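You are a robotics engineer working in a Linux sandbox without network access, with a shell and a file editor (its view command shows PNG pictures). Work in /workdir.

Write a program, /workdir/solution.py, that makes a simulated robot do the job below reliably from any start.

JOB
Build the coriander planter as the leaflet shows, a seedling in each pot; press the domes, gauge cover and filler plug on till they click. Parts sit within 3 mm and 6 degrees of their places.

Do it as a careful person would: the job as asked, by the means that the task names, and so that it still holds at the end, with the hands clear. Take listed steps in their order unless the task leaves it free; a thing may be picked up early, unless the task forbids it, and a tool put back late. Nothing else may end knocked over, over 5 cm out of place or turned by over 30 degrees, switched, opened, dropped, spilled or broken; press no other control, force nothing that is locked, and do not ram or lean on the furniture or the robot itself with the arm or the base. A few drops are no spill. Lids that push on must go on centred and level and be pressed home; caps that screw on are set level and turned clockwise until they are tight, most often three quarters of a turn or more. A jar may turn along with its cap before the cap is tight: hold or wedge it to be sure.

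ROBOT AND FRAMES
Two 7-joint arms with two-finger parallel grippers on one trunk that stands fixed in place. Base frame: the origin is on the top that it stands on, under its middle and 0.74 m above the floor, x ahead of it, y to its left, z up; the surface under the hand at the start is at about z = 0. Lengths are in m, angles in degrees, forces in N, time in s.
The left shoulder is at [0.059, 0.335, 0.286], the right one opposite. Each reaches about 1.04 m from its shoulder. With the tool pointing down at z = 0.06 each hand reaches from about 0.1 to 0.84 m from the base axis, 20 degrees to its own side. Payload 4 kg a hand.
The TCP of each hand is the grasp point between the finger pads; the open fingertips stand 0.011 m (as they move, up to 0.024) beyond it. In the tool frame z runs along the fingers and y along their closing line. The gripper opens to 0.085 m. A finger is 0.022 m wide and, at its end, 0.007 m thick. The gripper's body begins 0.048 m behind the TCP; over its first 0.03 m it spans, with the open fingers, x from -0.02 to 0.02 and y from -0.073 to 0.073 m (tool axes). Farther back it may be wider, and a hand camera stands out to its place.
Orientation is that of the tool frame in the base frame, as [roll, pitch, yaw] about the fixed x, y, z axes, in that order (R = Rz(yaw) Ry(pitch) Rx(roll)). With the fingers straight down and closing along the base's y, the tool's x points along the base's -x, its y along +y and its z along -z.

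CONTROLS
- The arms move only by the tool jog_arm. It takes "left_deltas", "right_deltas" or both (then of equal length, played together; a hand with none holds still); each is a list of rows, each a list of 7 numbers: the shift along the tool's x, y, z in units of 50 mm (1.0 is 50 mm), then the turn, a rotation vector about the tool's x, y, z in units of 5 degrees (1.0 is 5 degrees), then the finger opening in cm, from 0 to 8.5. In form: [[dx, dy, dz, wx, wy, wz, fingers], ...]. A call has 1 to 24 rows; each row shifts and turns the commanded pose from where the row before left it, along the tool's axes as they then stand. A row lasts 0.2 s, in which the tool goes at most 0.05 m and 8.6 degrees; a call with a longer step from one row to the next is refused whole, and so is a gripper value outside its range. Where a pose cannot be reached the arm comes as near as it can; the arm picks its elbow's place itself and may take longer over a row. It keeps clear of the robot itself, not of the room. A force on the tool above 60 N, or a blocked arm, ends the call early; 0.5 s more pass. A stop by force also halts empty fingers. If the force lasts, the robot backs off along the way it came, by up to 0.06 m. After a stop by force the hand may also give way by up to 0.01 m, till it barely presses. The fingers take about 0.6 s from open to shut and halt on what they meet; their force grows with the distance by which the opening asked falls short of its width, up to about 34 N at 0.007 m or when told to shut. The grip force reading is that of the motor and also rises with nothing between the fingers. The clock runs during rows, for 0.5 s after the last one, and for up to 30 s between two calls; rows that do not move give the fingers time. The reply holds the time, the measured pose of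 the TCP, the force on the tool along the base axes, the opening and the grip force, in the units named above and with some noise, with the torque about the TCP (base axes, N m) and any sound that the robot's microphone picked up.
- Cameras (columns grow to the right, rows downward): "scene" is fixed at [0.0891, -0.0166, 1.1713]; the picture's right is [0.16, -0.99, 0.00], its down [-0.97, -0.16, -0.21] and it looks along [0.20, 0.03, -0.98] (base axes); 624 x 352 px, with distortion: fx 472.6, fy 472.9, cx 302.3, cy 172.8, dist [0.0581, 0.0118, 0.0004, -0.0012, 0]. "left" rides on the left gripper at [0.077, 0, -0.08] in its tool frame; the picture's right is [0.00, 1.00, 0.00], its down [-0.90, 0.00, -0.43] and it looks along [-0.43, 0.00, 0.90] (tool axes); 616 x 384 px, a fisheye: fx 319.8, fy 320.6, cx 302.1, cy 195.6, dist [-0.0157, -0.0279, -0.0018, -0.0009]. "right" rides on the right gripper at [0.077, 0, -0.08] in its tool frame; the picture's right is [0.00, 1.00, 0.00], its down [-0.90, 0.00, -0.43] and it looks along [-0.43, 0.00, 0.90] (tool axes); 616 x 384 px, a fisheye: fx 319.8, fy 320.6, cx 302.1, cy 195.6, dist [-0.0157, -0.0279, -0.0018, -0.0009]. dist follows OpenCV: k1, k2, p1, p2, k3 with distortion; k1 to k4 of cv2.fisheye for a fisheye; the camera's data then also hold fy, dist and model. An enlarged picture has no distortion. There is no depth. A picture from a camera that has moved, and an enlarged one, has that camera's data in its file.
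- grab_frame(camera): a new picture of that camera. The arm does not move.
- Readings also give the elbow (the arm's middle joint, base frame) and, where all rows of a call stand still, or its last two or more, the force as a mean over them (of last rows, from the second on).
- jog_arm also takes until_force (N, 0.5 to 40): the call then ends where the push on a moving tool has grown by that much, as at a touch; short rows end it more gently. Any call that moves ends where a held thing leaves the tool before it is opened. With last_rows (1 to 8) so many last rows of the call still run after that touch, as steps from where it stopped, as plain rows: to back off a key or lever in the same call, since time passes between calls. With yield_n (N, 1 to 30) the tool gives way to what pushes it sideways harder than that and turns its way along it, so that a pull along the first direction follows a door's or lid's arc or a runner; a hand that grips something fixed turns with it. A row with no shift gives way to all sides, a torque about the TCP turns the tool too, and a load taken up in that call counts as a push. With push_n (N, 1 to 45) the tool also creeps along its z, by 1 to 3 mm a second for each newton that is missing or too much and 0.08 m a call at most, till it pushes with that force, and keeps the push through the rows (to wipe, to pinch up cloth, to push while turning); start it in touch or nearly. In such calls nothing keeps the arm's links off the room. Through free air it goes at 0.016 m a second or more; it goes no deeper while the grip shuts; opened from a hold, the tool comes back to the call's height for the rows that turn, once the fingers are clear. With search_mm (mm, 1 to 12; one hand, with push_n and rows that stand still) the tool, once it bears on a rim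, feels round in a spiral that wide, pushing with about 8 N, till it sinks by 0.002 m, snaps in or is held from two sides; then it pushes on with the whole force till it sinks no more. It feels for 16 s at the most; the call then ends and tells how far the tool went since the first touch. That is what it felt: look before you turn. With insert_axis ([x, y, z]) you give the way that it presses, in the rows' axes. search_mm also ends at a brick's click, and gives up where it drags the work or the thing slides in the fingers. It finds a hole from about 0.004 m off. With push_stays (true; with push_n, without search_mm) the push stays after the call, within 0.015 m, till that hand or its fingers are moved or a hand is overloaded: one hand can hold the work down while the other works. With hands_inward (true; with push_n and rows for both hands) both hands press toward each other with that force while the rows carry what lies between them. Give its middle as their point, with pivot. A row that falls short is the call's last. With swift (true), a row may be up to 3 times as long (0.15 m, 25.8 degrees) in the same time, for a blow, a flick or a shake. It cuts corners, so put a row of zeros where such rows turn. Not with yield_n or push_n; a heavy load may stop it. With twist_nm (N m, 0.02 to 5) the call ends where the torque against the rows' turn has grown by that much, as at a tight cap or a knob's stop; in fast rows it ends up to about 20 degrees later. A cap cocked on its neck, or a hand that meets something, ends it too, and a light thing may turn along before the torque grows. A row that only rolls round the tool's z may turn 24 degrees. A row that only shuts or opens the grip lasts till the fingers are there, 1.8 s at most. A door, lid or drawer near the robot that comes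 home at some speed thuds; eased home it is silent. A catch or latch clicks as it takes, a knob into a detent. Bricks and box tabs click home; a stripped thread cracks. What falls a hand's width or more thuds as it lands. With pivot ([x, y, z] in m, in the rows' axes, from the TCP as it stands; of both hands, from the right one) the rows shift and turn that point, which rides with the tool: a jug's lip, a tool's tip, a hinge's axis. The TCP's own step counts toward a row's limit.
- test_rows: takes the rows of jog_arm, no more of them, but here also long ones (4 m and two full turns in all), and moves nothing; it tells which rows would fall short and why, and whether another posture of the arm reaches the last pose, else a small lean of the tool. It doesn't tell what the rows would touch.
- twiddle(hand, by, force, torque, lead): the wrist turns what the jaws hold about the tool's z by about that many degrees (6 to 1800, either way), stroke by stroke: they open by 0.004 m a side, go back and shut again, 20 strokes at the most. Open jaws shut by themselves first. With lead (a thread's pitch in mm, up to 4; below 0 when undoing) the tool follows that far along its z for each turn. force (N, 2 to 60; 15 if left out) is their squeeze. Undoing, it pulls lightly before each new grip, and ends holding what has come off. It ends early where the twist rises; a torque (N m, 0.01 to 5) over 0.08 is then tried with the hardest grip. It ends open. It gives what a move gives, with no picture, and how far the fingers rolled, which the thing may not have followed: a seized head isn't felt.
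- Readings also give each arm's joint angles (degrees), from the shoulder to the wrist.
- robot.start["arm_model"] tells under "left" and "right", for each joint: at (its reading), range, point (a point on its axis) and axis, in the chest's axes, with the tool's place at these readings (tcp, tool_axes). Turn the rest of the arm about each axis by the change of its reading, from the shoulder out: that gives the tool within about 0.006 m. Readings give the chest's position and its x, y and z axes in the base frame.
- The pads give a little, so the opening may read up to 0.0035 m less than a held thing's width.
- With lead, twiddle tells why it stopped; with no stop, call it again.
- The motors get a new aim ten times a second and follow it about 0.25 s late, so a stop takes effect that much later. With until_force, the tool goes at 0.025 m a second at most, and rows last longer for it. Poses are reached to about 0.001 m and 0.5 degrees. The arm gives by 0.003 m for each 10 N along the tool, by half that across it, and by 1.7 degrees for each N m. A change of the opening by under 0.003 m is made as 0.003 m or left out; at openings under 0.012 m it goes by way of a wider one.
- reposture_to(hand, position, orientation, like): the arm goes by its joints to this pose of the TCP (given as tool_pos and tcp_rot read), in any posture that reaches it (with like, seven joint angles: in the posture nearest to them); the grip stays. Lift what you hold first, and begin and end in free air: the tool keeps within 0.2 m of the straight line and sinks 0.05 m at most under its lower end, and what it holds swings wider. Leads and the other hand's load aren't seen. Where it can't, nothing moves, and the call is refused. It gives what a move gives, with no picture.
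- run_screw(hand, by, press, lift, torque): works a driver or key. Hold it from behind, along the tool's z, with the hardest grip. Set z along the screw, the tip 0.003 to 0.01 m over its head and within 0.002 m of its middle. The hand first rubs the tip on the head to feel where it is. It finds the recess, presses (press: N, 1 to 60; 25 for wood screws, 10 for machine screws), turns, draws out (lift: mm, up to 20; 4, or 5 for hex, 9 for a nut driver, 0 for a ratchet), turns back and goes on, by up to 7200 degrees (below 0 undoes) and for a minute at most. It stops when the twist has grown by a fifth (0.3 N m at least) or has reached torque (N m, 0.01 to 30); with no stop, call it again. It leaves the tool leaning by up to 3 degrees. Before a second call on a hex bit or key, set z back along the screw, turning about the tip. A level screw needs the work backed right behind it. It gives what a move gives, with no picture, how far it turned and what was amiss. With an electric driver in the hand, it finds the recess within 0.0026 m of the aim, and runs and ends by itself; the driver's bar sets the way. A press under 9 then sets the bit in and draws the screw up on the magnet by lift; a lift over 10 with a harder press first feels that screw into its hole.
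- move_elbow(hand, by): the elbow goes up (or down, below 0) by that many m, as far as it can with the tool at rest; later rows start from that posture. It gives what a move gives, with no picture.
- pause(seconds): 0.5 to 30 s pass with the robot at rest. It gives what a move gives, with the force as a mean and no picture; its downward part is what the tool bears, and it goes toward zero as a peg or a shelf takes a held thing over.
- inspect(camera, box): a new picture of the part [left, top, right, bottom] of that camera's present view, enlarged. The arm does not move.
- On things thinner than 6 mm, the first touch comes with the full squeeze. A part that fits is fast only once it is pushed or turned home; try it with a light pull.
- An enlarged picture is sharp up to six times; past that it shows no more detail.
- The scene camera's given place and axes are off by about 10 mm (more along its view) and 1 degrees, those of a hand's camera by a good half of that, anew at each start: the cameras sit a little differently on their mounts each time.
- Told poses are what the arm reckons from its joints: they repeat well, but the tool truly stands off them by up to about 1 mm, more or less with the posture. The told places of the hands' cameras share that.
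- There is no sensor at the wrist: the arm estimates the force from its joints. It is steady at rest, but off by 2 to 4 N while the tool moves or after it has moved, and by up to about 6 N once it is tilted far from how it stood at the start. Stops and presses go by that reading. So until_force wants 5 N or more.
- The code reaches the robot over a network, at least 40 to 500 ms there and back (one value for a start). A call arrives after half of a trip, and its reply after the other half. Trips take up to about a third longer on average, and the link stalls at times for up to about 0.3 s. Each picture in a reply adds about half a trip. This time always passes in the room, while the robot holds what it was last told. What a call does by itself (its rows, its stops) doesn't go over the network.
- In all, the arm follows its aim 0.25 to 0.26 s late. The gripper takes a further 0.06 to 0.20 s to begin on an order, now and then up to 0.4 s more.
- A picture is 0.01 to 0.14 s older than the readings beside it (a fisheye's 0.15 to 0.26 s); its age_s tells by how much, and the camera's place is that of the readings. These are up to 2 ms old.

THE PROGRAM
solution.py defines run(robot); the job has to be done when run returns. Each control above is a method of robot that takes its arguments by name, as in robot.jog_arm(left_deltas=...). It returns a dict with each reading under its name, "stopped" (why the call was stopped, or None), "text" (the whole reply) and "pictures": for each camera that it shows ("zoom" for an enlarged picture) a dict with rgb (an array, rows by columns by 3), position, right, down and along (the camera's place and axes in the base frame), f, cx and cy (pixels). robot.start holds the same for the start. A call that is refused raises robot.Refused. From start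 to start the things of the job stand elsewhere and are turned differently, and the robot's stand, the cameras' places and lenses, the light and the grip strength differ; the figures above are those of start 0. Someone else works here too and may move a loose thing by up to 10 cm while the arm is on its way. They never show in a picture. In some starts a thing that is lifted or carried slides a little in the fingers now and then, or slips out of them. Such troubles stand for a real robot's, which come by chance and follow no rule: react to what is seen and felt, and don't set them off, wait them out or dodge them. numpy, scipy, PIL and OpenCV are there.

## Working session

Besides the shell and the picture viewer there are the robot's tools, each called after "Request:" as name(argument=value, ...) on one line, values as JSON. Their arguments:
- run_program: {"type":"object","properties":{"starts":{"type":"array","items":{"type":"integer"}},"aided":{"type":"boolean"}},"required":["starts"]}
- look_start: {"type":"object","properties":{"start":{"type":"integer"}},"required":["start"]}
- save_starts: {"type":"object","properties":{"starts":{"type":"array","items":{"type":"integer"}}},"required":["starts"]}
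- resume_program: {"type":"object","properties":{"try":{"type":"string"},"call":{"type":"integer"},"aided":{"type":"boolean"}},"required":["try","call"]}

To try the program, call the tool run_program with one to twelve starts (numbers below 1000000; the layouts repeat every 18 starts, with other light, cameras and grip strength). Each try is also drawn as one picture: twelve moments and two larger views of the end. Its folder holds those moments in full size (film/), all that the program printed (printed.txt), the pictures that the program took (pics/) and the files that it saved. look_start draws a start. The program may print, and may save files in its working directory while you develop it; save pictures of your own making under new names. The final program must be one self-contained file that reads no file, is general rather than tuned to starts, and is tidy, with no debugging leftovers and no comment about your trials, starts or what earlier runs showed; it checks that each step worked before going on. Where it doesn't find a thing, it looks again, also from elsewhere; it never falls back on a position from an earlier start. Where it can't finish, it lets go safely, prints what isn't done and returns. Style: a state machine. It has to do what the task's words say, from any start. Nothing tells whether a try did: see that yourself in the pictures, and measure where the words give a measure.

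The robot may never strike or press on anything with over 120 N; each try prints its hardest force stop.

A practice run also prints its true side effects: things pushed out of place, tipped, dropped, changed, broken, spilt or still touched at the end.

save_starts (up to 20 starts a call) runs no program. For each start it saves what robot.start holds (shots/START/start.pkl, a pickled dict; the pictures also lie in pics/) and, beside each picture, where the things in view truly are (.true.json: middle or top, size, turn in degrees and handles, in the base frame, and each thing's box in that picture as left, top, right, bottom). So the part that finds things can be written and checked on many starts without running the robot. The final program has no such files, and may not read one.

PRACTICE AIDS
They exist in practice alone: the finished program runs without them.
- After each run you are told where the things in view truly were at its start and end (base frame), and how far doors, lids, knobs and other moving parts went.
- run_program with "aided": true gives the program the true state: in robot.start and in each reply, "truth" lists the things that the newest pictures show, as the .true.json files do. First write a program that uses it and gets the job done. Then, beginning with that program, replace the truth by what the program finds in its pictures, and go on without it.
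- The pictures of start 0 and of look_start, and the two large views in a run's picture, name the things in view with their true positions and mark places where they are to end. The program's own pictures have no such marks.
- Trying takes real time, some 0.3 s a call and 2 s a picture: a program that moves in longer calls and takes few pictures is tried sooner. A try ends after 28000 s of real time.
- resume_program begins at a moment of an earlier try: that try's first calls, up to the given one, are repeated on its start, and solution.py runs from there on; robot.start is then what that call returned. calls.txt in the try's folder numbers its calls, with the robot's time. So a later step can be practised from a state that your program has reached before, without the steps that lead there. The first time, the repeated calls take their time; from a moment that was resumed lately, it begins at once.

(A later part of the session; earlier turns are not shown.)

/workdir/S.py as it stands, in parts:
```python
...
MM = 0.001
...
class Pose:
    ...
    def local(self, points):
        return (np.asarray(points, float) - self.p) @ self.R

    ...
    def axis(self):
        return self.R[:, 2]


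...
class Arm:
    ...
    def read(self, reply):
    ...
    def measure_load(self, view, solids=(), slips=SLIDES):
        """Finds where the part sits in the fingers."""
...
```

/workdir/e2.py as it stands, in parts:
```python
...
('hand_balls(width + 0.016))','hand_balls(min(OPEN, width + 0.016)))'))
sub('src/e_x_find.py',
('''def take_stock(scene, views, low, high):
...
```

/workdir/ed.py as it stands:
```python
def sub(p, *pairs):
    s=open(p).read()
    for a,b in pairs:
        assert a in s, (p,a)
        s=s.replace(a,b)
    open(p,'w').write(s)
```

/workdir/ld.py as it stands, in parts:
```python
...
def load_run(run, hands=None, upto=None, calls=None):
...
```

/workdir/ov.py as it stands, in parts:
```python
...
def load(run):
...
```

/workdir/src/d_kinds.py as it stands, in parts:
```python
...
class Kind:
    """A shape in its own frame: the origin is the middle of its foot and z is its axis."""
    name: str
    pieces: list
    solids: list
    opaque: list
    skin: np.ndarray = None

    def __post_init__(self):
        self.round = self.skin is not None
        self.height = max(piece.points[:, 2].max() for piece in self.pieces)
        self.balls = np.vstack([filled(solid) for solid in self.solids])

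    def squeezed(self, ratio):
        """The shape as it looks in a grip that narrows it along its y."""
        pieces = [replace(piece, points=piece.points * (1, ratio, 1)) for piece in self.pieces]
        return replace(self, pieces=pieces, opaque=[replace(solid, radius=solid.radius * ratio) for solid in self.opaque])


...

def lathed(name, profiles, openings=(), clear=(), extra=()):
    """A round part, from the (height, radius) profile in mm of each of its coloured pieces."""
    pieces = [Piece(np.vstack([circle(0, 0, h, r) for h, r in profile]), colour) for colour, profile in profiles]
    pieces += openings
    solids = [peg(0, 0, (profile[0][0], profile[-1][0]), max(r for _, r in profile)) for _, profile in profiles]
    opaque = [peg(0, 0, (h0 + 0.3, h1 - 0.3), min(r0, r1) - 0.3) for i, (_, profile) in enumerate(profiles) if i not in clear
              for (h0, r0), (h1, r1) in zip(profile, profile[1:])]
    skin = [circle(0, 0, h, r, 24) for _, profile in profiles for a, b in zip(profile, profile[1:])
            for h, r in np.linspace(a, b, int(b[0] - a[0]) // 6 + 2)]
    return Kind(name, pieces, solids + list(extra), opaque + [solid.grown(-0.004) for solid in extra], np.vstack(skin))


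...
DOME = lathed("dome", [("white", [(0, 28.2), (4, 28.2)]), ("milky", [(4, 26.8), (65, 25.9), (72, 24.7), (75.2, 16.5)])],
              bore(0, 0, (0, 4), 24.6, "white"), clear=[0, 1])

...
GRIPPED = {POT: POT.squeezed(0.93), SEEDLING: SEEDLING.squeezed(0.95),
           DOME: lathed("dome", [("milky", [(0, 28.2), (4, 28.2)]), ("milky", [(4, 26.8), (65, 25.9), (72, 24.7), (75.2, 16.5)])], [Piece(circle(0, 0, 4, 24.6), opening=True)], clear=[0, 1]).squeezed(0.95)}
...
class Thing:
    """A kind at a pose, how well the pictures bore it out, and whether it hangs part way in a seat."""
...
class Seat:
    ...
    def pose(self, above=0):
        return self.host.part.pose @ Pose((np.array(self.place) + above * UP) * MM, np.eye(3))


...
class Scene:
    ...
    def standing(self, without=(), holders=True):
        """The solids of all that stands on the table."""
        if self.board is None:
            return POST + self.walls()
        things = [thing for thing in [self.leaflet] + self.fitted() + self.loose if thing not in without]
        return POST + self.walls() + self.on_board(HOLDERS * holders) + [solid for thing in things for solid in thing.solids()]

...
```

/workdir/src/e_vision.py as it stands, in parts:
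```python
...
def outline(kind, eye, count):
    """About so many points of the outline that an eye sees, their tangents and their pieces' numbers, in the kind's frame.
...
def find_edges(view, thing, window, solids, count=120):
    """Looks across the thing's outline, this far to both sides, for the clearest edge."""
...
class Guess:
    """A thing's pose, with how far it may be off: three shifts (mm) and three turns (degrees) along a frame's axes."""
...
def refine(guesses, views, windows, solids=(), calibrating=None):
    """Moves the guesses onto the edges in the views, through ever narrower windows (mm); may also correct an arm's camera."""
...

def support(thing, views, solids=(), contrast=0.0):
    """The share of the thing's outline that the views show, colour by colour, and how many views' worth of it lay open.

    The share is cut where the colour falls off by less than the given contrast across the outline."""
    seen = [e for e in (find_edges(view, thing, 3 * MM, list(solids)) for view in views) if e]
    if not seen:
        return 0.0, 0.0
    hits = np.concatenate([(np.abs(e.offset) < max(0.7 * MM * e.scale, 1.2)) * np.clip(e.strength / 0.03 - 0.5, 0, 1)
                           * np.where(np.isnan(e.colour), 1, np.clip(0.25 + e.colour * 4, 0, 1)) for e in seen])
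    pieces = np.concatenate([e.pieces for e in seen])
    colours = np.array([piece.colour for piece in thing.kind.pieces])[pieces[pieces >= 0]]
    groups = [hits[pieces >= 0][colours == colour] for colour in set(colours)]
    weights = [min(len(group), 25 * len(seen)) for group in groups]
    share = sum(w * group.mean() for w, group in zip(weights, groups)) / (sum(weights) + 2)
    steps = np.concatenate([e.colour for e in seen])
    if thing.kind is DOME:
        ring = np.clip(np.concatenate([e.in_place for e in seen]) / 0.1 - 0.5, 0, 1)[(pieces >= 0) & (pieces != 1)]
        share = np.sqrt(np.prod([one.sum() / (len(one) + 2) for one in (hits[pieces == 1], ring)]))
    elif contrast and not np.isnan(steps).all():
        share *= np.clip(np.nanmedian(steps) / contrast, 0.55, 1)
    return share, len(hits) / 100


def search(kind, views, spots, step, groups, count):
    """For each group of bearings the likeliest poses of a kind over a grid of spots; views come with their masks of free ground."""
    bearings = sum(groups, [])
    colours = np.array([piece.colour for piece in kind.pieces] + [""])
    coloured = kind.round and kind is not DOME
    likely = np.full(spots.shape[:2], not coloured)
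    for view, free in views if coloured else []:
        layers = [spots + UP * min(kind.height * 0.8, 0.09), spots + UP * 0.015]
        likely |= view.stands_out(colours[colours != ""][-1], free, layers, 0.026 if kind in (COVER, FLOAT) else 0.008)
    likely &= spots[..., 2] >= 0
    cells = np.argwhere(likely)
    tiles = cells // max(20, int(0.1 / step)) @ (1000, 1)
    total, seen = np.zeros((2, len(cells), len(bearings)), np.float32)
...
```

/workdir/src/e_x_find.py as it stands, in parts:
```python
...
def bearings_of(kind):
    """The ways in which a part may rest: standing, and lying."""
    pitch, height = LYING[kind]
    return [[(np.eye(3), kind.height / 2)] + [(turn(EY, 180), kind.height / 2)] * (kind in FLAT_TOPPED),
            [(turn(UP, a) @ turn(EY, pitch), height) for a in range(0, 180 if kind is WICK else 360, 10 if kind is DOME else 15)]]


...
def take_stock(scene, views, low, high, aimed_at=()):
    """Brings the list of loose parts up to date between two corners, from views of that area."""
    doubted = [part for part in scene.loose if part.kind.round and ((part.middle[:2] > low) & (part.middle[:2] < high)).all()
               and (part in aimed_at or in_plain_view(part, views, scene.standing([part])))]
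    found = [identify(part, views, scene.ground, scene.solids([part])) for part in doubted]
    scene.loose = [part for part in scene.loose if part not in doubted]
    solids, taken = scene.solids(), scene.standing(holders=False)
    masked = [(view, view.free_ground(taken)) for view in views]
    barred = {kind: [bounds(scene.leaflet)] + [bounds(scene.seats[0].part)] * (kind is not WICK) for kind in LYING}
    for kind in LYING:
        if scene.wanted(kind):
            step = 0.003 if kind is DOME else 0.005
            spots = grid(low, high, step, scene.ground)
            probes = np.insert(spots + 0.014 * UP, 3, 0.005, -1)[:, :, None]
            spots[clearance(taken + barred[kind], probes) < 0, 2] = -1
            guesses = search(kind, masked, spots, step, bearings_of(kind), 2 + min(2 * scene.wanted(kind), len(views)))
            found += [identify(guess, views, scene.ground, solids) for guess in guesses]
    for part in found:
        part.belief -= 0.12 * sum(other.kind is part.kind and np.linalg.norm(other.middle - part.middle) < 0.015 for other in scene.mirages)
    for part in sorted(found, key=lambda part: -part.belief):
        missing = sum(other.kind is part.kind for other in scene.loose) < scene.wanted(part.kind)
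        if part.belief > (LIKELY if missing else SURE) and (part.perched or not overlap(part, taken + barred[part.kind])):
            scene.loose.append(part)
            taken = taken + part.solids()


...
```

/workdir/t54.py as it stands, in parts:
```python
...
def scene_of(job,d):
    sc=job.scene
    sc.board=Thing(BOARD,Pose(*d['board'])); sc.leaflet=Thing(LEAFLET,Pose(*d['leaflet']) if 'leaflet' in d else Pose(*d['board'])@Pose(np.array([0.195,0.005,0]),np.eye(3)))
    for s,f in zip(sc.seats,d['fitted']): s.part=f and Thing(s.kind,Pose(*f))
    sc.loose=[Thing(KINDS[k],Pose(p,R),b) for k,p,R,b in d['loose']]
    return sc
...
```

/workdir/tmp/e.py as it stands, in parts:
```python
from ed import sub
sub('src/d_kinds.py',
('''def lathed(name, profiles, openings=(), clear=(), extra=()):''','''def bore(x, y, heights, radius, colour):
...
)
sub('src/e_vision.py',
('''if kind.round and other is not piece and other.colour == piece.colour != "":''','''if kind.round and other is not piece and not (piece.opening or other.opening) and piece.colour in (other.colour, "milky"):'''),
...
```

```bash
cd /workdir && export OMP_NUM_THREADS=1; python3 - <<'E'
from ed import sub
s=open('src/e_vision.py').read()
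a=s.index('def support('); b=s.index('def search(')
s=s[:a]+'''def support(thing, views, solids=(), contrast=0.0):
    """The share of the thing's outline that the views show, colour by colour, and how many views' worth of it lay open.

    The share is cut where the colour falls off by less than the given contrast across the outline.
    Of a faint thing both the clear wall and the bold ring have to show."""
    seen = [e for e in (find_edges(view, thing, 3 * MM, list(solids)) for view in views) if e]
    if not seen:
        return 0.0, 0.0
    hits = np.concatenate([(np.abs(e.offset) < max(0.7 * MM * e.scale, 1.2)) * np.clip(e.strength / 0.03 - 0.5, 0, 1)
                           * np.where(np.isnan(e.colour), 1, np.clip(0.25 + e.colour * 4, 0, 1)) for e in seen])
    pieces, steps, in_place = (np.concatenate(one) for one in zip(*[(e.pieces, e.colour, e.in_place) for e in seen]))
    colours = np.array([piece.colour for piece in thing.kind.pieces])[pieces]
    groups = {colour: (colours == colour) & (pieces >= 0) for colour in set(colours[pieces >= 0])}
    if thing.kind.faint:
        bold = np.clip(in_place / 0.1 - 0.5, 0, 1) * (1 + hits) / 2
        wall, ring = hits[groups.get("milky", [])], bold[groups.get("white", [])]
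        return np.sqrt(wall.sum() / (len(wall) + 2) * ring.sum() / (len(ring) + 2)), len(hits) / 100
    weights = [min(group.sum(), 25 * len(seen)) for group in groups.values()]
    share = sum(w * hits[group].mean() for w, group in zip(weights, groups.values())) / (sum(weights) + 2)
    if contrast and not np.isnan(steps).all():
        share *= np.clip(np.nanmedian(steps) / contrast, 0.55, 1)
    return share, len(hits) / 100


'''+s[b:]
s=s.replace("coloured = kind.round and kind is not DOME","coloured = kind.round and not kind.faint")
open('src/e_vision.py','w').write(s)
sub('src/e_x_find.py',("10 if kind is DOME else 15","10 if kind.faint else 15"),("0.003 if kind is DOME else","0.003 if kind.faint else"))
sub('src/d_kinds.py',("    skin: np.ndarray = None\n","    skin: np.ndarray = None\n    faint: bool = False\n"),
("clear=(), extra=()):","clear=(), extra=(), faint=False):"),("np.vstack(skin))","np.vstack(skin), faint)"),
('''"white"), clear=[0, 1])''','''"white"), clear=[0, 1], faint=True)'''))
E
python3 build.py x_debug.py; cat > t63.py <<'E'
"""in-hand and home checks of domes: old gripped kind against new"""
from t54 import *
import multiprocessing as mp
OLD=S.GRIPPED[DOME]; NEW=DOME.squeezed(0.95)
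def f(run):
    meta=pickle.load(open(f'runs/{run}/views.pkl','rb'))
    calls=[m['call'] for m in meta if (m['load'] and m['load'][0]=='dome' and m['state'] in('INSERT','RESET')) or (m['state']=='VERIFY' and m['seat']>=17)]
    j,arms,views=load_run(run,calls=calls); out=[]
    for v in views:
        m=v.meta; a=v.arm; a.correction=m['cor']; sc=scene_of(j,m['scene']); a.pose=Pose(*m['pose']); a.gap=m['gap']
        if m['state']=='VERIFY':
            seat=sc.seats[m['seat']]; part=seat.part; solids=sc.standing([part])
            fit,=refine([Guess(part,part.pose,(2,2,2,2,2,0))],[v],(4,2,1.2),solids)
            out.append(('V',run,m['call'],np.r_[seat.pose().local(fit.pose.p)/MM,support(fit,[v],solids)[0]])); continue
        r=[]
        for K in (OLD,NEW):
            S.GRIPPED[DOME]=K; a.load=Thing(DOME,Pose(*m['load'][1:])); a.measure_load(v,sc.standing() if m['state']=='INSERT' else ())
            r.append(np.r_[a.load.pose.p/MM,np.degrees(a.load.pose.axis[:2]),a.load.belief])
        out.append((m['state'][0],run,m['call'],np.array(r)))
    return out
with mp.Pool(2) as p: R=sum(p.map(f,[r[5:] for r in sorted(glob.glob('runs/022*'))+sorted(glob.glob('runs/021*'))],1),[])
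np.set_printoptions(precision=2,suppress=True,linewidth=150)
V=np.array([r[3] for r in R if r[0]=='V']); print('verify',len(V),V.mean(0),V.std(0),np.sort(V[:,3])[:8])
for k in 'IR':
    A=np.array([r[3] for r in R if r[0]==k]); print(k,len(A))
    for i in (0,1): print('  ',A[:,i].mean(0),A[:,i].std(0),np.sort(A[:,i,5])[:6])
    d=A[:,1]-A[:,0]; print('   diff',d.mean(0),d.std(0),np.abs(d).max(0))
E
timeout 570 python3 t63.py
```

```text
verify 76 [-0.04  0.18  0.07  0.58] [0.99 1.13 0.52 0.08] [0.38 0.39 0.4  0.43 0.44 0.45 0.46 0.46]
I 101
   [ 0.35  0.14 64.21 -0.03  0.02  0.75] [1.02 0.7  1.16 0.89 0.31 0.08] [0.4  0.55 0.56 0.56 0.59 0.61]
   [ 0.33  0.15 64.26 -0.03  0.01  0.69] [1.01 0.69 1.27 0.86 0.3  0.09] [0.3  0.43 0.51 0.53 0.56 0.56]
   diff [-0.02  0.    0.05  0.   -0.   -0.06] [0.13 0.05 0.44 0.3  0.08 0.07] [0.92 0.19 3.2  1.19 0.25 0.26]
R 148
   [-6.48  0.62 43.86  7.94 -0.8   0.64] [29.67  6.16 22.67 36.56  9.39  0.12] [0.36 0.37 0.39 0.39 0.4  0.4 ]
   [-6.4   0.62 43.76  8.13 -0.81  0.66] [29.53  6.12 22.6  36.43  9.39  0.15] [0.   0.   0.   0.35 0.41 0.44]
   diff [ 0.08  0.01 -0.1   0.19 -0.01  0.02] [0.85 0.19 0.91 0.7  0.13 0.13] [7.72 0.97 5.32 3.07 0.71 0.68]
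```

```bash
cd /workdir && wc -l src/*.py && cat src/a_geom.py src/b_kin.py
```

```text
   112 src/a_geom.py
    92 src/b_kin.py
   118 src/c_shapes.py
   231 src/d_kinds.py
   293 src/e_vision.py
   204 src/e_x_find.py
   411 src/f_arm.py
   156 src/g_grasp.py
   435 src/h_job.py
  2052 total
"""Builds the coriander planter of the leaflet with two arms and their hand cameras."""
from contextlib import suppress
from dataclasses import dataclass, replace
from enum import Enum
from functools import lru_cache, partial

import cv2
import numpy as np
from scipy.spatial.transform import Rotation

HANDS = ("left", "right")
EX, EY, UP = np.eye(3)
MM = 0.001


class Setback(Exception):
    """A step did not go as planned."""


# ---------------------------------------------------------------- geometry

def unit(v):
    v = np.asarray(v, float)
    return v / np.maximum(np.linalg.norm(v, axis=-1, keepdims=True), 1e-12)


def turn(axis, degrees):
    """Rotation matrices about one axis, for one angle or an array of them."""
    x, y, z = axis
    k = np.array([[0, -z, y], [z, 0, -x], [-y, x, 0]])
    a = np.radians(degrees)[..., None, None]
    return np.eye(3) + np.sin(a) * k + (1 - np.cos(a)) * (k @ k)


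def from_rotvec(w):
    return Rotation.from_rotvec(w).as_matrix()


def to_rotvec(R):
    return Rotation.from_matrix(R).as_rotvec()


def angle_between(a, b):
    return float(np.degrees(np.arccos(np.clip(unit(a) @ unit(b), -1, 1))))


def heading(degrees):
    a = np.radians(degrees)
    return np.stack([np.cos(a), np.sin(a), 0 * a], -1)


def heading_of(v):
    return float(np.degrees(np.arctan2(v[1], v[0])))


def righting(a, b):
    """The least rotation that takes one direction to another."""
    return from_rotvec(unit(np.cross(a, b)) * np.radians(angle_between(a, b)))


def frame_about(axis):
    """A rotation whose third column is the axis."""
    x = unit(np.cross(EY if abs(axis[1]) < 0.9 else EX, axis))
    return np.stack([x, np.cross(axis, x), axis], 1)


def tool_down(yaw):
    """Fingers straight down; the camera, which rides on the tool's +x, looks toward the heading."""
    return turn(UP, yaw) @ np.diag([-1.0, 1.0, -1.0])


@dataclass
class Pose:
    p: np.ndarray
    R: np.ndarray

    def __matmul__(self, other):
        R = self.R @ other.R
        return Pose(self.p + self.R @ other.p, 1.5 * R - 0.5 * R @ R.T @ R)  # squared up, lest rounding errors grow

    def inverse(self):
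        return Pose(-self.R.T @ self.p, self.R.T)

    def apply(self, points):
        return np.asarray(points, float) @ self.R.T + self.p

    def local(self, points):
        return (np.asarray(points, float) - self.p) @ self.R

    def shifted(self, by):
        return Pose(self.p + by, self.R)

    def nudged(self, step):
        """Moved by a shift and a rotation vector, both in its own axes."""
        return self @ Pose(np.asarray(step[:3], float), from_rotvec(step[3:6]))

    @property
    def axis(self):
        return self.R[:, 2]


def apart(a, b):
    """The distance and the angle in degrees between two poses."""
    return np.linalg.norm(a.p - b.p), np.degrees(np.arccos(np.clip(((a.R * b.R).sum() - 1) / 2, -1, 1)))


def between(a, b, step, degrees):
    """Poses from a (left out) to b on a straight line, no farther apart than step and degrees."""
    w = to_rotvec(a.R.T @ b.R)
    n = int(max(1, np.ceil(np.linalg.norm(b.p - a.p) / step), np.ceil(np.degrees(np.linalg.norm(w)) / degrees)))
    return [Pose(a.p + (b.p - a.p) * i / n, a.R @ from_rotvec(w * i / n)) for i in range(1, n + 1)]


# ---------------------------------------------------------------- kinematics

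def zyz(R):
    """Both sets of z-y-z angles of a stack of rotations, in degrees: shape (..., 2, 3)."""
    a = np.degrees(np.arctan2(R[..., 1, 2], R[..., 0, 2]))
    b = np.degrees(np.arccos(np.clip(R[..., 2, 2], -1, 1)))
    c = np.degrees(np.arctan2(R[..., 2, 1], -R[..., 2, 0]))
    return np.stack([np.stack([a, b, c], -1), np.stack([a + 180, -b, c + 180], -1)], -2)


class Chain:
    """One arm's joints, from the model that the robot tells."""

    def __init__(self, start, hand):
        model = start["arm_model"][hand]
        chest = Pose(np.array(start["chest position"]), np.array(start["chest axes"]).T)
        self.limits = np.array(model["range"])
        self.axes = unit(np.array(model["axis"]) @ chest.R.T)
        self.points = chest.apply(model["point"])
        self.tool = chest @ Pose(np.array(model["tcp"]), Rotation.from_matrix(np.array(model["tool_axes"]).T).as_matrix())
        p, R, axes, points = self.forward(-np.array(model["at"]))
        self.tool, self.axes, self.points = Pose(p, R), axes, points
        self.signs = np.sign(axes[:, 1] + axes[:, 2])
        self.shoulder = np.array([*points[0, :2], points[1, 2]])
        self.upper, self.fore, self.hand = np.diff([points[1, 2], points[3, 2], points[5, 2], p[2]])

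    def forward(self, q):
        """TCP, tool axes, joint axes and joint points for one posture or a stack of them."""
        q = np.asarray(q, float)
        R = np.broadcast_to(np.eye(3), q.shape[:-1] + (3, 3))
        t = np.zeros(q.shape[:-1] + (3,))
        axes, points = [], []
        for i, (axis, point) in enumerate(zip(self.axes, self.points)):
            axes.append(R @ axis)
            points.append(R @ point + t)
            R = R @ turn(axis, q[..., i])
            t = points[-1] - R @ point
        return R @ self.tool.p + t, R @ self.tool.R, np.stack(axes, -2), np.stack(points, -2)

    def pose(self, q):
        return Pose(*self.forward(q)[:2])

    def margin(self, q):
        """Degrees left to the nearest joint limit or to a straight elbow; the elbow's bend is foreseen well and may come closer."""
        left = np.minimum(q - self.limits[:, 0], self.limits[:, 1] - q) * (1, 1, 1, 3, 1, 1, 1)
        return np.minimum(left.min(-1), q[..., 3] - 10)

    def settle(self, q, p, R, rounds=3):
        """The nearest postures that reach the poses, as the arm itself would take them, and how far they miss."""
        q = np.array(q, float)
        for _ in range(rounds):
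            at, axes_at, axes, points = self.forward(q)
            D = R @ np.swapaxes(axes_at, -1, -2)
            w = 0.5 * np.stack([D[..., 2, 1] - D[..., 1, 2], D[..., 0, 2] - D[..., 2, 0], D[..., 1, 0] - D[..., 0, 1]], -1)
            miss = np.concatenate([p - at, w], -1)
            J = np.concatenate([np.cross(axes, at[..., None, :] - points), axes], -1)
            step = J @ np.linalg.solve(np.swapaxes(J, -1, -2) @ J + 1e-5 * np.eye(6), miss[..., None])
            q += np.clip(np.degrees(step[..., 0]), -25, 25)
        return q, np.linalg.norm(miss * [1, 1, 1, 0.2, 0.2, 0.2], axis=-1)

    def follow(self, q, poses):
        """Postures along a line of poses from one posture or a stack, and whether each follows it smoothly."""
        q = np.array(q, float)
        path, good = [], np.ones(q.shape[:-1], bool)
        for pose in poses:
            new, miss = self.settle(q, pose.p, pose.R)
            good &= (miss < 0.001) & (np.abs(new - q).max(-1) < 22)
            path.append(new)
            q = new
        return np.stack(path, -2), good

    def postures(self, p, R, swivels=np.arange(-90, 91, 15.0)):
        """Rough postures for a stack of poses, shape (poses, choices, 7); NaN where out of reach."""
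        line = p - self.hand * R[..., 2] - self.shoulder
        d = np.linalg.norm(line, axis=-1)[:, None, None]
        n = unit(line)[:, None]
        along = (self.upper ** 2 - self.fore ** 2 + d ** 2) / (2 * d)
        off = np.sqrt(np.maximum(self.upper ** 2 - along ** 2, 1e-9))
        up = unit(UP - n * n[..., 2:] + 1e-6)
        s = np.radians(swivels)[:, None]
        upper = unit(along * n + off * (np.cos(s) * up + np.sin(s) * np.cross(n, up)))
        fore = unit(line[:, None] - self.upper * upper)
        hinge = unit(np.cross(upper, fore))
        q = np.zeros((len(p), len(swivels), 2, 2, 7))
        q[..., :3] = zyz(np.stack([np.cross(hinge, upper), hinge, upper], -1))[:, :, :, None]
        q[..., 3] = np.degrees(np.arccos(np.clip((upper * fore).sum(-1), -1, 1)))[:, :, None, None]
        q[..., 4:] = zyz(np.stack([np.cross(hinge, fore), hinge, fore], -2) @ (R @ self.tool.R.T)[:, None])[:, :, None]
        q = (q * self.signs + 180) % 360 - 180
        q[np.abs(along[:, 0, 0]) >= self.upper] = np.nan
        return q.reshape(len(p), -1, 7)
```

```bash
cd /workdir && cat src/c_shapes.py src/d_kinds.py
```

```text
# ---------------------------------------------------------------- solids

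@dataclass
class Solid:
    """A box (radius 0) or a cylinder about its z (no half sizes in x and y)."""
    pose: Pose
    half: np.ndarray
    radius: float = 0.0

    def moved(self, pose):
        return Solid(pose @ self.pose, self.half, self.radius)

    def grown(self, by):
        return Solid(self.pose, self.half + by * (UP if self.radius else np.ones(3)), self.radius and self.radius + by)

    def distance(self, points):
        q = np.abs(self.pose.local(points)) - self.half
        across = np.hypot(*np.maximum(q[:, :2], 0).T) + np.minimum(q[:, :2].max(1), 0) - self.radius
        return np.hypot(np.maximum(across, 0), np.maximum(q[:, 2], 0)) + np.minimum(np.maximum(across, q[:, 2]), 0)

    def hides(self, points, eye):
        """Which of the points it hides from the eye."""
        a = self.pose.local(points)
        d = self.pose.local(eye) - a + 1e-12
        bound = np.sign(d) * (self.half + self.radius * (EX + EY))
        enter, leave = ((-bound - a) / d).max(1), ((bound - a) / d).min(1)
        if self.radius:
            dd, ad, aa = ((u[:, :2] * v[:, :2]).sum(1) for u, v in ((d, d), (a, d), (a, a)))
            root = np.sqrt(np.maximum(ad ** 2 - dd * (aa - self.radius ** 2), 0))
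            enter, leave = np.maximum(enter, (-ad - root) / dd), np.minimum(leave, (-ad + root) / dd)
        return np.minimum(leave, 1) > np.maximum(enter, 0)


def box(x, y, z):
    """A box from its three spans in mm."""
    spans = np.array([x, y, z]) * MM
    return Solid(Pose(spans.mean(1), np.eye(3)), np.abs(np.diff(spans)[:, 0]) / 2)


def rod(a, b, radius):
    a, b = np.asarray(a, float), np.asarray(b, float)
    return Solid(Pose((a + b) / 2, frame_about(unit(b - a))), UP * np.linalg.norm(b - a) / 2, radius)


def peg(x, y, z, radius):
    """An upright cylinder, in mm."""
    return rod(np.array([x, y, z[0]]) * MM, np.array([x, y, z[1]]) * MM, radius * MM)


def clearance(solids, balls, limit=0.05):
    """Least room between the solids and each stack of balls (x, y, z, radius), up to the limit."""
    flat = balls.reshape(-1, 4)
    centres, radii = np.ascontiguousarray(flat[:, :3]), flat[:, 3]
    squares, room = (centres ** 2).sum(1), np.full(len(flat), limit)
    for solid in solids:
        p, reach = solid.pose.p, np.linalg.norm(solid.half) + solid.radius + limit
        near = np.flatnonzero(squares - 2 * (centres @ p) + p @ p < (reach + radii) ** 2)
        if len(near):
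            room[near] = np.minimum(room[near], solid.distance(centres[near]) - radii[near])
    return room.reshape(balls.shape[:-1]).min(-1)


def hidden(solids, points, eye):
    return np.any([np.zeros(len(points), bool)] + [solid.hides(points, eye) for solid in solids], 0)


def carried(balls, p, R):
    """Balls given in a frame, for one pose of that frame or a stack."""
    centres = balls[:, :3] @ np.swapaxes(R, -1, -2) + p[..., None, :]
    return np.concatenate([centres, np.broadcast_to(balls[:, 3:], centres.shape[:-1] + (1,))], -1)


def filled(solid, most=0.02):
    """Balls that fill a solid; flat ones are filled with balls no farther apart than the given spacing."""
    size = solid.half + solid.radius * (EX + EY)
    r = size.min()
    if solid.radius > r:
        centres = [(solid.radius - r) * heading(a) for a in range(0, 360, 30)]
    else:
        counts = np.ceil(2 * (size - r) / max(1.5 * r, most)).astype(int) + 1
        centres = np.stack(np.meshgrid(*[np.linspace(r - s, s - r, n) for s, n in zip(size, counts)]), -1).reshape(-1, 3)
    return np.c_[solid.pose.apply(centres), np.full(len(centres), r)]


# ---------------------------------------------------------------- the hand

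def fingertip(gap):
    """How far the fingertips stand beyond the TCP."""
    return np.sqrt(0.0575 ** 2 - (gap / 2 - 0.0055) ** 2) - 0.033


def finger_solids(gap):
    g, tip = gap / MM / 2, fingertip(gap) / MM
    low = (58 + g / 7, -61 - g * g / 75)
    links = [((g + 3.75, tip - 3.75), (g + 3.75, tip - 34), 3.75, 11), ((g + 8, tip - 13), (g + 8, tip - 40), 6, 11),
             ((g + 7, tip - 44), (g + 25.5, tip - 48.5), 6.5, 14), ((g + 25.5, tip - 48.5), low, 6.5, 14),
             ((13, -75), (g + 7, tip - 44), 6.5, 19.5), (low, (31, -81), 7, 14)]
    solids = []
    for side in (1, -1):
        for a, b, thick, wide in links:
            a, b = (np.array([0, side * y, z]) * MM for y, z in (a, b))
            along = unit(b - a)
            half = np.array([wide * MM, thick * MM, np.linalg.norm(b - a) / 2 + thick * MM])
            solids.append(Solid(Pose((a + b) / 2, np.stack([EX, np.cross(along, EX), along], 1)), half))
    return solids + [box((-20, 20), (-24, 24), (-78, -48))]


PALM = np.array([(0, -20, -88, 24), (0, 20, -88, 24), (-16, 0, -88, 22), (16, 0, -88, 22), (0, 0, -118, 42), (0, 0, -150, 42),
                 (0, 0, -185, 42), (-38, 0, -94, 22), (-38, 0, -110, 22), (81, 0, -98, 24), (55, 0, -115, 20),
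                 (56, -24, -151, 27), (56, 0, -151, 27), (56, 24, -151, 27)]) * MM


@lru_cache(maxsize=None)
def hand_balls(gap):
    corners = [(x, side * (gap / 2 + y), fingertip(gap), 0) for x in (-0.011, 0.011) for y in (0, 0.0075) for side in (1, -1)]
    return np.vstack([filled(solid, 0.008 if solid.half[1] < 0.005 else 0.016) for solid in finger_solids(gap)] + [corners, PALM])


# ---------------------------------------------------------------- the things of the job

def circle(x, y, z, radius, count=72):
    """Points of a level circle, from mm."""
    return (np.array([x, y, z]) + radius * heading(np.arange(count) * 360 / count)) * MM


def corners(solid):
    return solid.pose.apply(np.stack(np.meshgrid(*[(-h, h) for h in solid.half]), -1).reshape(-1, 3))


@dataclass
class Piece:
    """A convex piece whose outline shows in pictures; or an opening, of which one side or both show."""
    points: np.ndarray
    colour: str = ""
    opening: bool = False
    side: int = 0


@dataclass(eq=False)
class Kind:
    """A shape in its own frame: the origin is the middle of its foot and z is its axis."""
    name: str
    pieces: list
    solids: list
    opaque: list
    skin: np.ndarray = None
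    faint: bool = False

    def __post_init__(self):
        self.round = self.skin is not None
        self.height = max(piece.points[:, 2].max() for piece in self.pieces)
        self.balls = np.vstack([filled(solid) for solid in self.solids])

    def squeezed(self, ratio):
        """The shape as it looks in a grip that narrows it along its y."""
        pieces = [replace(piece, points=piece.points * (1, ratio, 1)) for piece in self.pieces]
        return replace(self, pieces=pieces, opaque=[replace(solid, radius=solid.radius * ratio) for solid in self.opaque])


def bore(x, y, heights, radius, colour):
    """The two halves of an opening through a plate: one is bounded by its upper rim, the other by its lower one."""
    return [Piece(circle(x, y, z, radius), colour, True, side) for z, side in zip(heights, (-1, 1))]


def lathed(name, profiles, openings=(), clear=(), extra=(), faint=False):
    """A round part, from the (height, radius) profile in mm of each of its coloured pieces."""
    pieces = [Piece(np.vstack([circle(0, 0, h, r) for h, r in profile]), colour) for colour, profile in profiles]
    pieces += openings
    solids = [peg(0, 0, (profile[0][0], profile[-1][0]), max(r for _, r in profile)) for _, profile in profiles]
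    opaque = [peg(0, 0, (h0 + 0.3, h1 - 0.3), min(r0, r1) - 0.3) for i, (_, profile) in enumerate(profiles) if i not in clear
              for (h0, r0), (h1, r1) in zip(profile, profile[1:])]
    skin = [circle(0, 0, h, r, 24) for _, profile in profiles for a, b in zip(profile, profile[1:])
            for h, r in np.linspace(a, b, int(b[0] - a[0]) // 6 + 2)]
    return Kind(name, pieces, solids + list(extra), opaque + [solid.grown(-0.004) for solid in extra], np.vstack(skin), faint)


WICK = lathed("wick", [("orange", [(0, 5), (1, 6), (35, 6), (36, 5)])])
FLOAT = lathed("float", [("white", [(0, 6), (2, 7.5), (75, 7.5)]), ("red", [(75, 7.5), (107, 7.5), (110, 5.5)])])
PLUG = lathed("filler plug", [("green", [(0, 9), (1, 9.7), (10, 9.7)]), ("green", [(10, 14.7), (21.4, 14.7), (24.3, 12.8)])])
COVER = lathed("gauge cover", [("milky", [(0, 15), (46, 14.6)]), ("blue", [(46, 14.5), (49, 14.5), (52, 12.4)])], clear=[0])
POT = lathed("pot", [("black", [(0, 17.9), (36, 21.8)]), ("black", [(36, 28), (39.2, 28)]),
                     ("black", [(39.2, 23.35), (49.5, 23.35), (51, 22.3)])], [Piece(circle(0, 0, 51, 20.3), opening=True)])
SEEDLING = lathed("seedling", [("brown", [(0, 12), (3, 13.5), (45, 17.7), (56.5, 17.3)])], [Piece(circle(0, 0, 56.5, 17.3), opening=True)],
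                  extra=[peg(0, 0, (66, 95), 19)])
DOME = lathed("dome", [("white", [(0, 28.2), (4, 28.2)]), ("milky", [(4, 26.8), (65, 25.9), (72, 24.7), (75.2, 16.5)])],
              bore(0, 0, (0, 4), 24.6, "white"), clear=[0, 1], faint=True)

# The angle of a lying part's axis from the vertical, and the height of its middle.
LYING = {WICK: (90, 6 * MM), FLOAT: (90, 7.5 * MM), PLUG: (90, 14.5 * MM), COVER: (90, 14.3 * MM),
         POT: (77, 23 * MM), SEEDLING: (84, 15.7 * MM), DOME: (90.5, 26 * MM)}
FLAT_TOPPED = (POT, DOME, COVER, PLUG)
GRIPPED = {POT: POT.squeezed(0.93), SEEDLING: SEEDLING.squeezed(0.95),
           DOME: lathed("dome", [("milky", [(0, 28.2), (4, 28.2)]), ("milky", [(4, 26.8), (65, 25.9), (72, 24.7), (75.2, 16.5)])], [Piece(circle(0, 0, 4, 24.6), opening=True)], clear=[0, 1]).squeezed(0.95)}
STATIONS = (-126, -60, 6, 72)
GAUGE, FILLER = (136, 24), (136, -24)


def make_deck():
    plate, handle, collar = box((-170, 170), (-55, 55), (8, 12)), box((-40, 40), (40, 50), (12, 32)), peg(*GAUGE, (12, 22), 11.5)
    pieces = [Piece(corners(box((-170, 170), (-55, 55), (10.4, 12))), "white"), Piece(corners(handle.grown(-0.0006)), "white")]
    for x, y, r in [(u, 0, 22.65) for u in STATIONS] + [(*FILLER, 10.2)]:
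        pieces += bore(x, y, (10.4, 12), r, "white")
    pieces.append(Piece(circle(*GAUGE, 21.8, 8.75), opening=True))
    return Kind("deck", pieces, [plate, handle, collar, box((-164, 164), (-49, 49), (0, 8))], [handle.grown(-0.001)])


def make_tank():
    def rim(x, y, z):
        return np.vstack([circle(i * (x - 6), j * (y - 6), z, 6, 24) for i in (1, -1) for j in (1, -1)])

    walls = [box((-170, 170), (50 * s, 55 * s), (0, 70)) for s in (1, -1)] + [box((165 * s, 170 * s), (-55, 55), (0, 70)) for s in (1, -1)]
    pieces = [Piece(np.vstack([rim(169.3, 54.3, 0), rim(169.7, 54.7, 66.7)]), "teal")]
    pieces += [Piece(circle(u, 0, 17, r), "white", opening) for u in STATIONS for r, opening in ((7.4, True), (10, False))]
    solids = walls + [box((-165, 165), (-50, 50), (0, 6))] + [peg(u, 0, (6, 17), 10) for u in STATIONS]
    return Kind("tank", pieces, solids, [wall.grown(-0.0015).moved(Pose(-0.0035 * UP, np.eye(3))) for wall in walls])


DECK, TANK = make_deck(), make_tank()
SLAB = box((-170, 170), (-420, 420), (0, 12))
BOARD = Kind("board", [Piece(corners(SLAB), "grey")], [SLAB], [])
LEAN = Pose(np.zeros(3), turn(EY, 30))
LEAFLET = Kind("leaflet", [Piece(corners(box((0, 1), (-210, 210), (0, 300)).moved(LEAN)), "white")],
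               [box((-5, 20), (-216, 216), (0, 312)).moved(LEAN), box((-5, 185), (-216, 216), (0, 3))], [])


@dataclass(eq=False)
class Thing:
    """A kind at a pose, how well the pictures bore it out, and whether it hangs part way in a seat."""
    kind: Kind
    pose: Pose
    belief: float = 0.0
    perched: bool = False

    @property
    def middle(self):
        return self.pose.apply(UP * self.kind.height / 2)

    def solids(self):
        return [solid.moved(self.pose) for solid in self.kind.solids]

    def points(self):
        return self.pose.apply(np.vstack([piece.points[::3] for piece in self.kind.pieces]))


# ---------------------------------------------------------------- the leaflet

@dataclass(eq=False)
class Seat:
    """A part's place on its host, and heights above that place (mm).

    free: the part can move sideways; entry: the fit begins; jam: a part that stops higher is caught on something;
    aim: it is lowered to here, so that it lands if this is below zero and is dropped the rest of the way if not."""
    kind: Kind
    host: "Seat" = None
    place: tuple = (0, 0, 0)
    free: float = 0
    entry: float = 0
    jam: float = 4
    aim: float = -5
    clicks: bool = False
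    part: Thing = None

    def pose(self, above=0):
        return self.host.part.pose @ Pose((np.array(self.place) + above * UP) * MM, np.eye(3))


def leaflet_seats():
    """The seats in the order of the leaflet's steps."""
    tank = Seat(TANK)
    wicks = [Seat(WICK, tank, (u, 0, 6), 11, 11) for u in STATIONS]
    deck = Seat(DECK, tank, (0, 0, 62), 8, 8, 2.2)
    fittings = [Seat(FLOAT, deck, (*GAUGE, -56), 78, 78), Seat(PLUG, deck, (*FILLER, 2), 10, 10, 8.5, clicks=True),
                Seat(COVER, deck, (*GAUGE, 12), 42, 10, 6, clicks=True)]
    pots = [Seat(POT, deck, (u, 0, -24), 36, 36) for u in STATIONS]
    seedlings = [Seat(SEEDLING, pot, (0, 0, 4), 47, 47, 8, 3.5) for pot in pots]
    domes = [Seat(DOME, pot, (0, 0, 40), 59, 11.2, 3.7, clicks=True) for pot in pots]
    return [tank, *wicks, deck, *fittings, *pots, *seedlings, *domes]


# ---------------------------------------------------------------- the workplace

TABLE = box((-2000, 2000), (-2000, 2000), (-100, 0))
POST = [peg(0, 0, (0, 80), 46), box((-117, 68), (-32, 32), (70, 112)), rod((-0.015, 0, 0.11), (-0.165, 0.01, 0.72), 0.025)]
UNSEEN = [box((0, 2000), (-2000, 2000), (0, 130)), box((620, 2000), (-2000, 2000), (0, 280)),
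          box((680, 2000), (-2000, 2000), (0, 2000)), box((-2000, 2000), (-2000, -585), (0, 2000))]

# These stand in the board's frame.
WALLS = [box((370, 2000), (-2000, 2000), (0, 2000)), box((-2000, 2000), (-2000, -600), (0, 2000))]
HOLDERS = [peg(x, -325, (12, 24), 10.5) for x in (-125, -44, 38, 119)] + [peg(-90, -385, (12, 32), 12.5)]
TABLE_TOP = (-0.4, -0.59), (0.36, 0.58)


class Scene:
    """What is known to be on the table."""

    def __init__(self):
        self.board = self.leaflet = None
        self.seats, self.loose, self.mirages = leaflet_seats(), [], []

    def fitted(self):
        return [seat.part for seat in self.seats if seat.part]

    def carrier(self):
        """The part of the planter that takes the next ones: the tank, and later the deck."""
        return [part for part in self.fitted() if not part.kind.round][-1]

    def wanted(self, kind):
        return sum(seat.kind is kind and seat.part is None for seat in self.seats)

    def move_planter(self, by):
        for part in self.fitted():
            part.pose = by @ part.pose

    def table_top(self):
        return [self.board.pose.apply((*corner, 0))[:2] for corner in TABLE_TOP]

    def is_over_planter(self, point):
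        return (np.abs(self.carrier().pose.local(point)[:2]) < (0.17, 0.055)).all()

    def on_board(self, solids):
        return [solid.moved(self.board.pose) for solid in solids]

    def walls(self):
        return self.on_board(WALLS) if self.board else UNSEEN

    def floor(self):
        return [TABLE] + self.on_board([SLAB]) if self.board else []

    def standing(self, without=(), holders=True):
        """The solids of all that stands on the table."""
        if self.board is None:
            return POST + self.walls()
        things = [thing for thing in [self.leaflet] + self.fitted() + self.loose if thing not in without]
        return POST + self.walls() + self.on_board(HOLDERS * holders) + [solid for thing in things for solid in thing.solids()]

    def solids(self, without=()):
        return self.floor() + self.standing(without)

    def ground(self, points, inset=0.0):
        """The height of what a part would rest on at each of the points, with the edges of all steps set in by so much."""
        z = np.zeros(points.shape[:-1])
        for thing in [self.board] + self.fitted() + self.loose:
            if not thing.kind.round:
                local = thing.pose.local(points)
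                inside = (np.abs(local[..., :2]) < thing.kind.pieces[0].points.max(0)[:2] - inset).all(-1)
                z[inside] = thing.pose.p[2] + (0.006 if thing.kind is TANK else 0.012)
        return z
```

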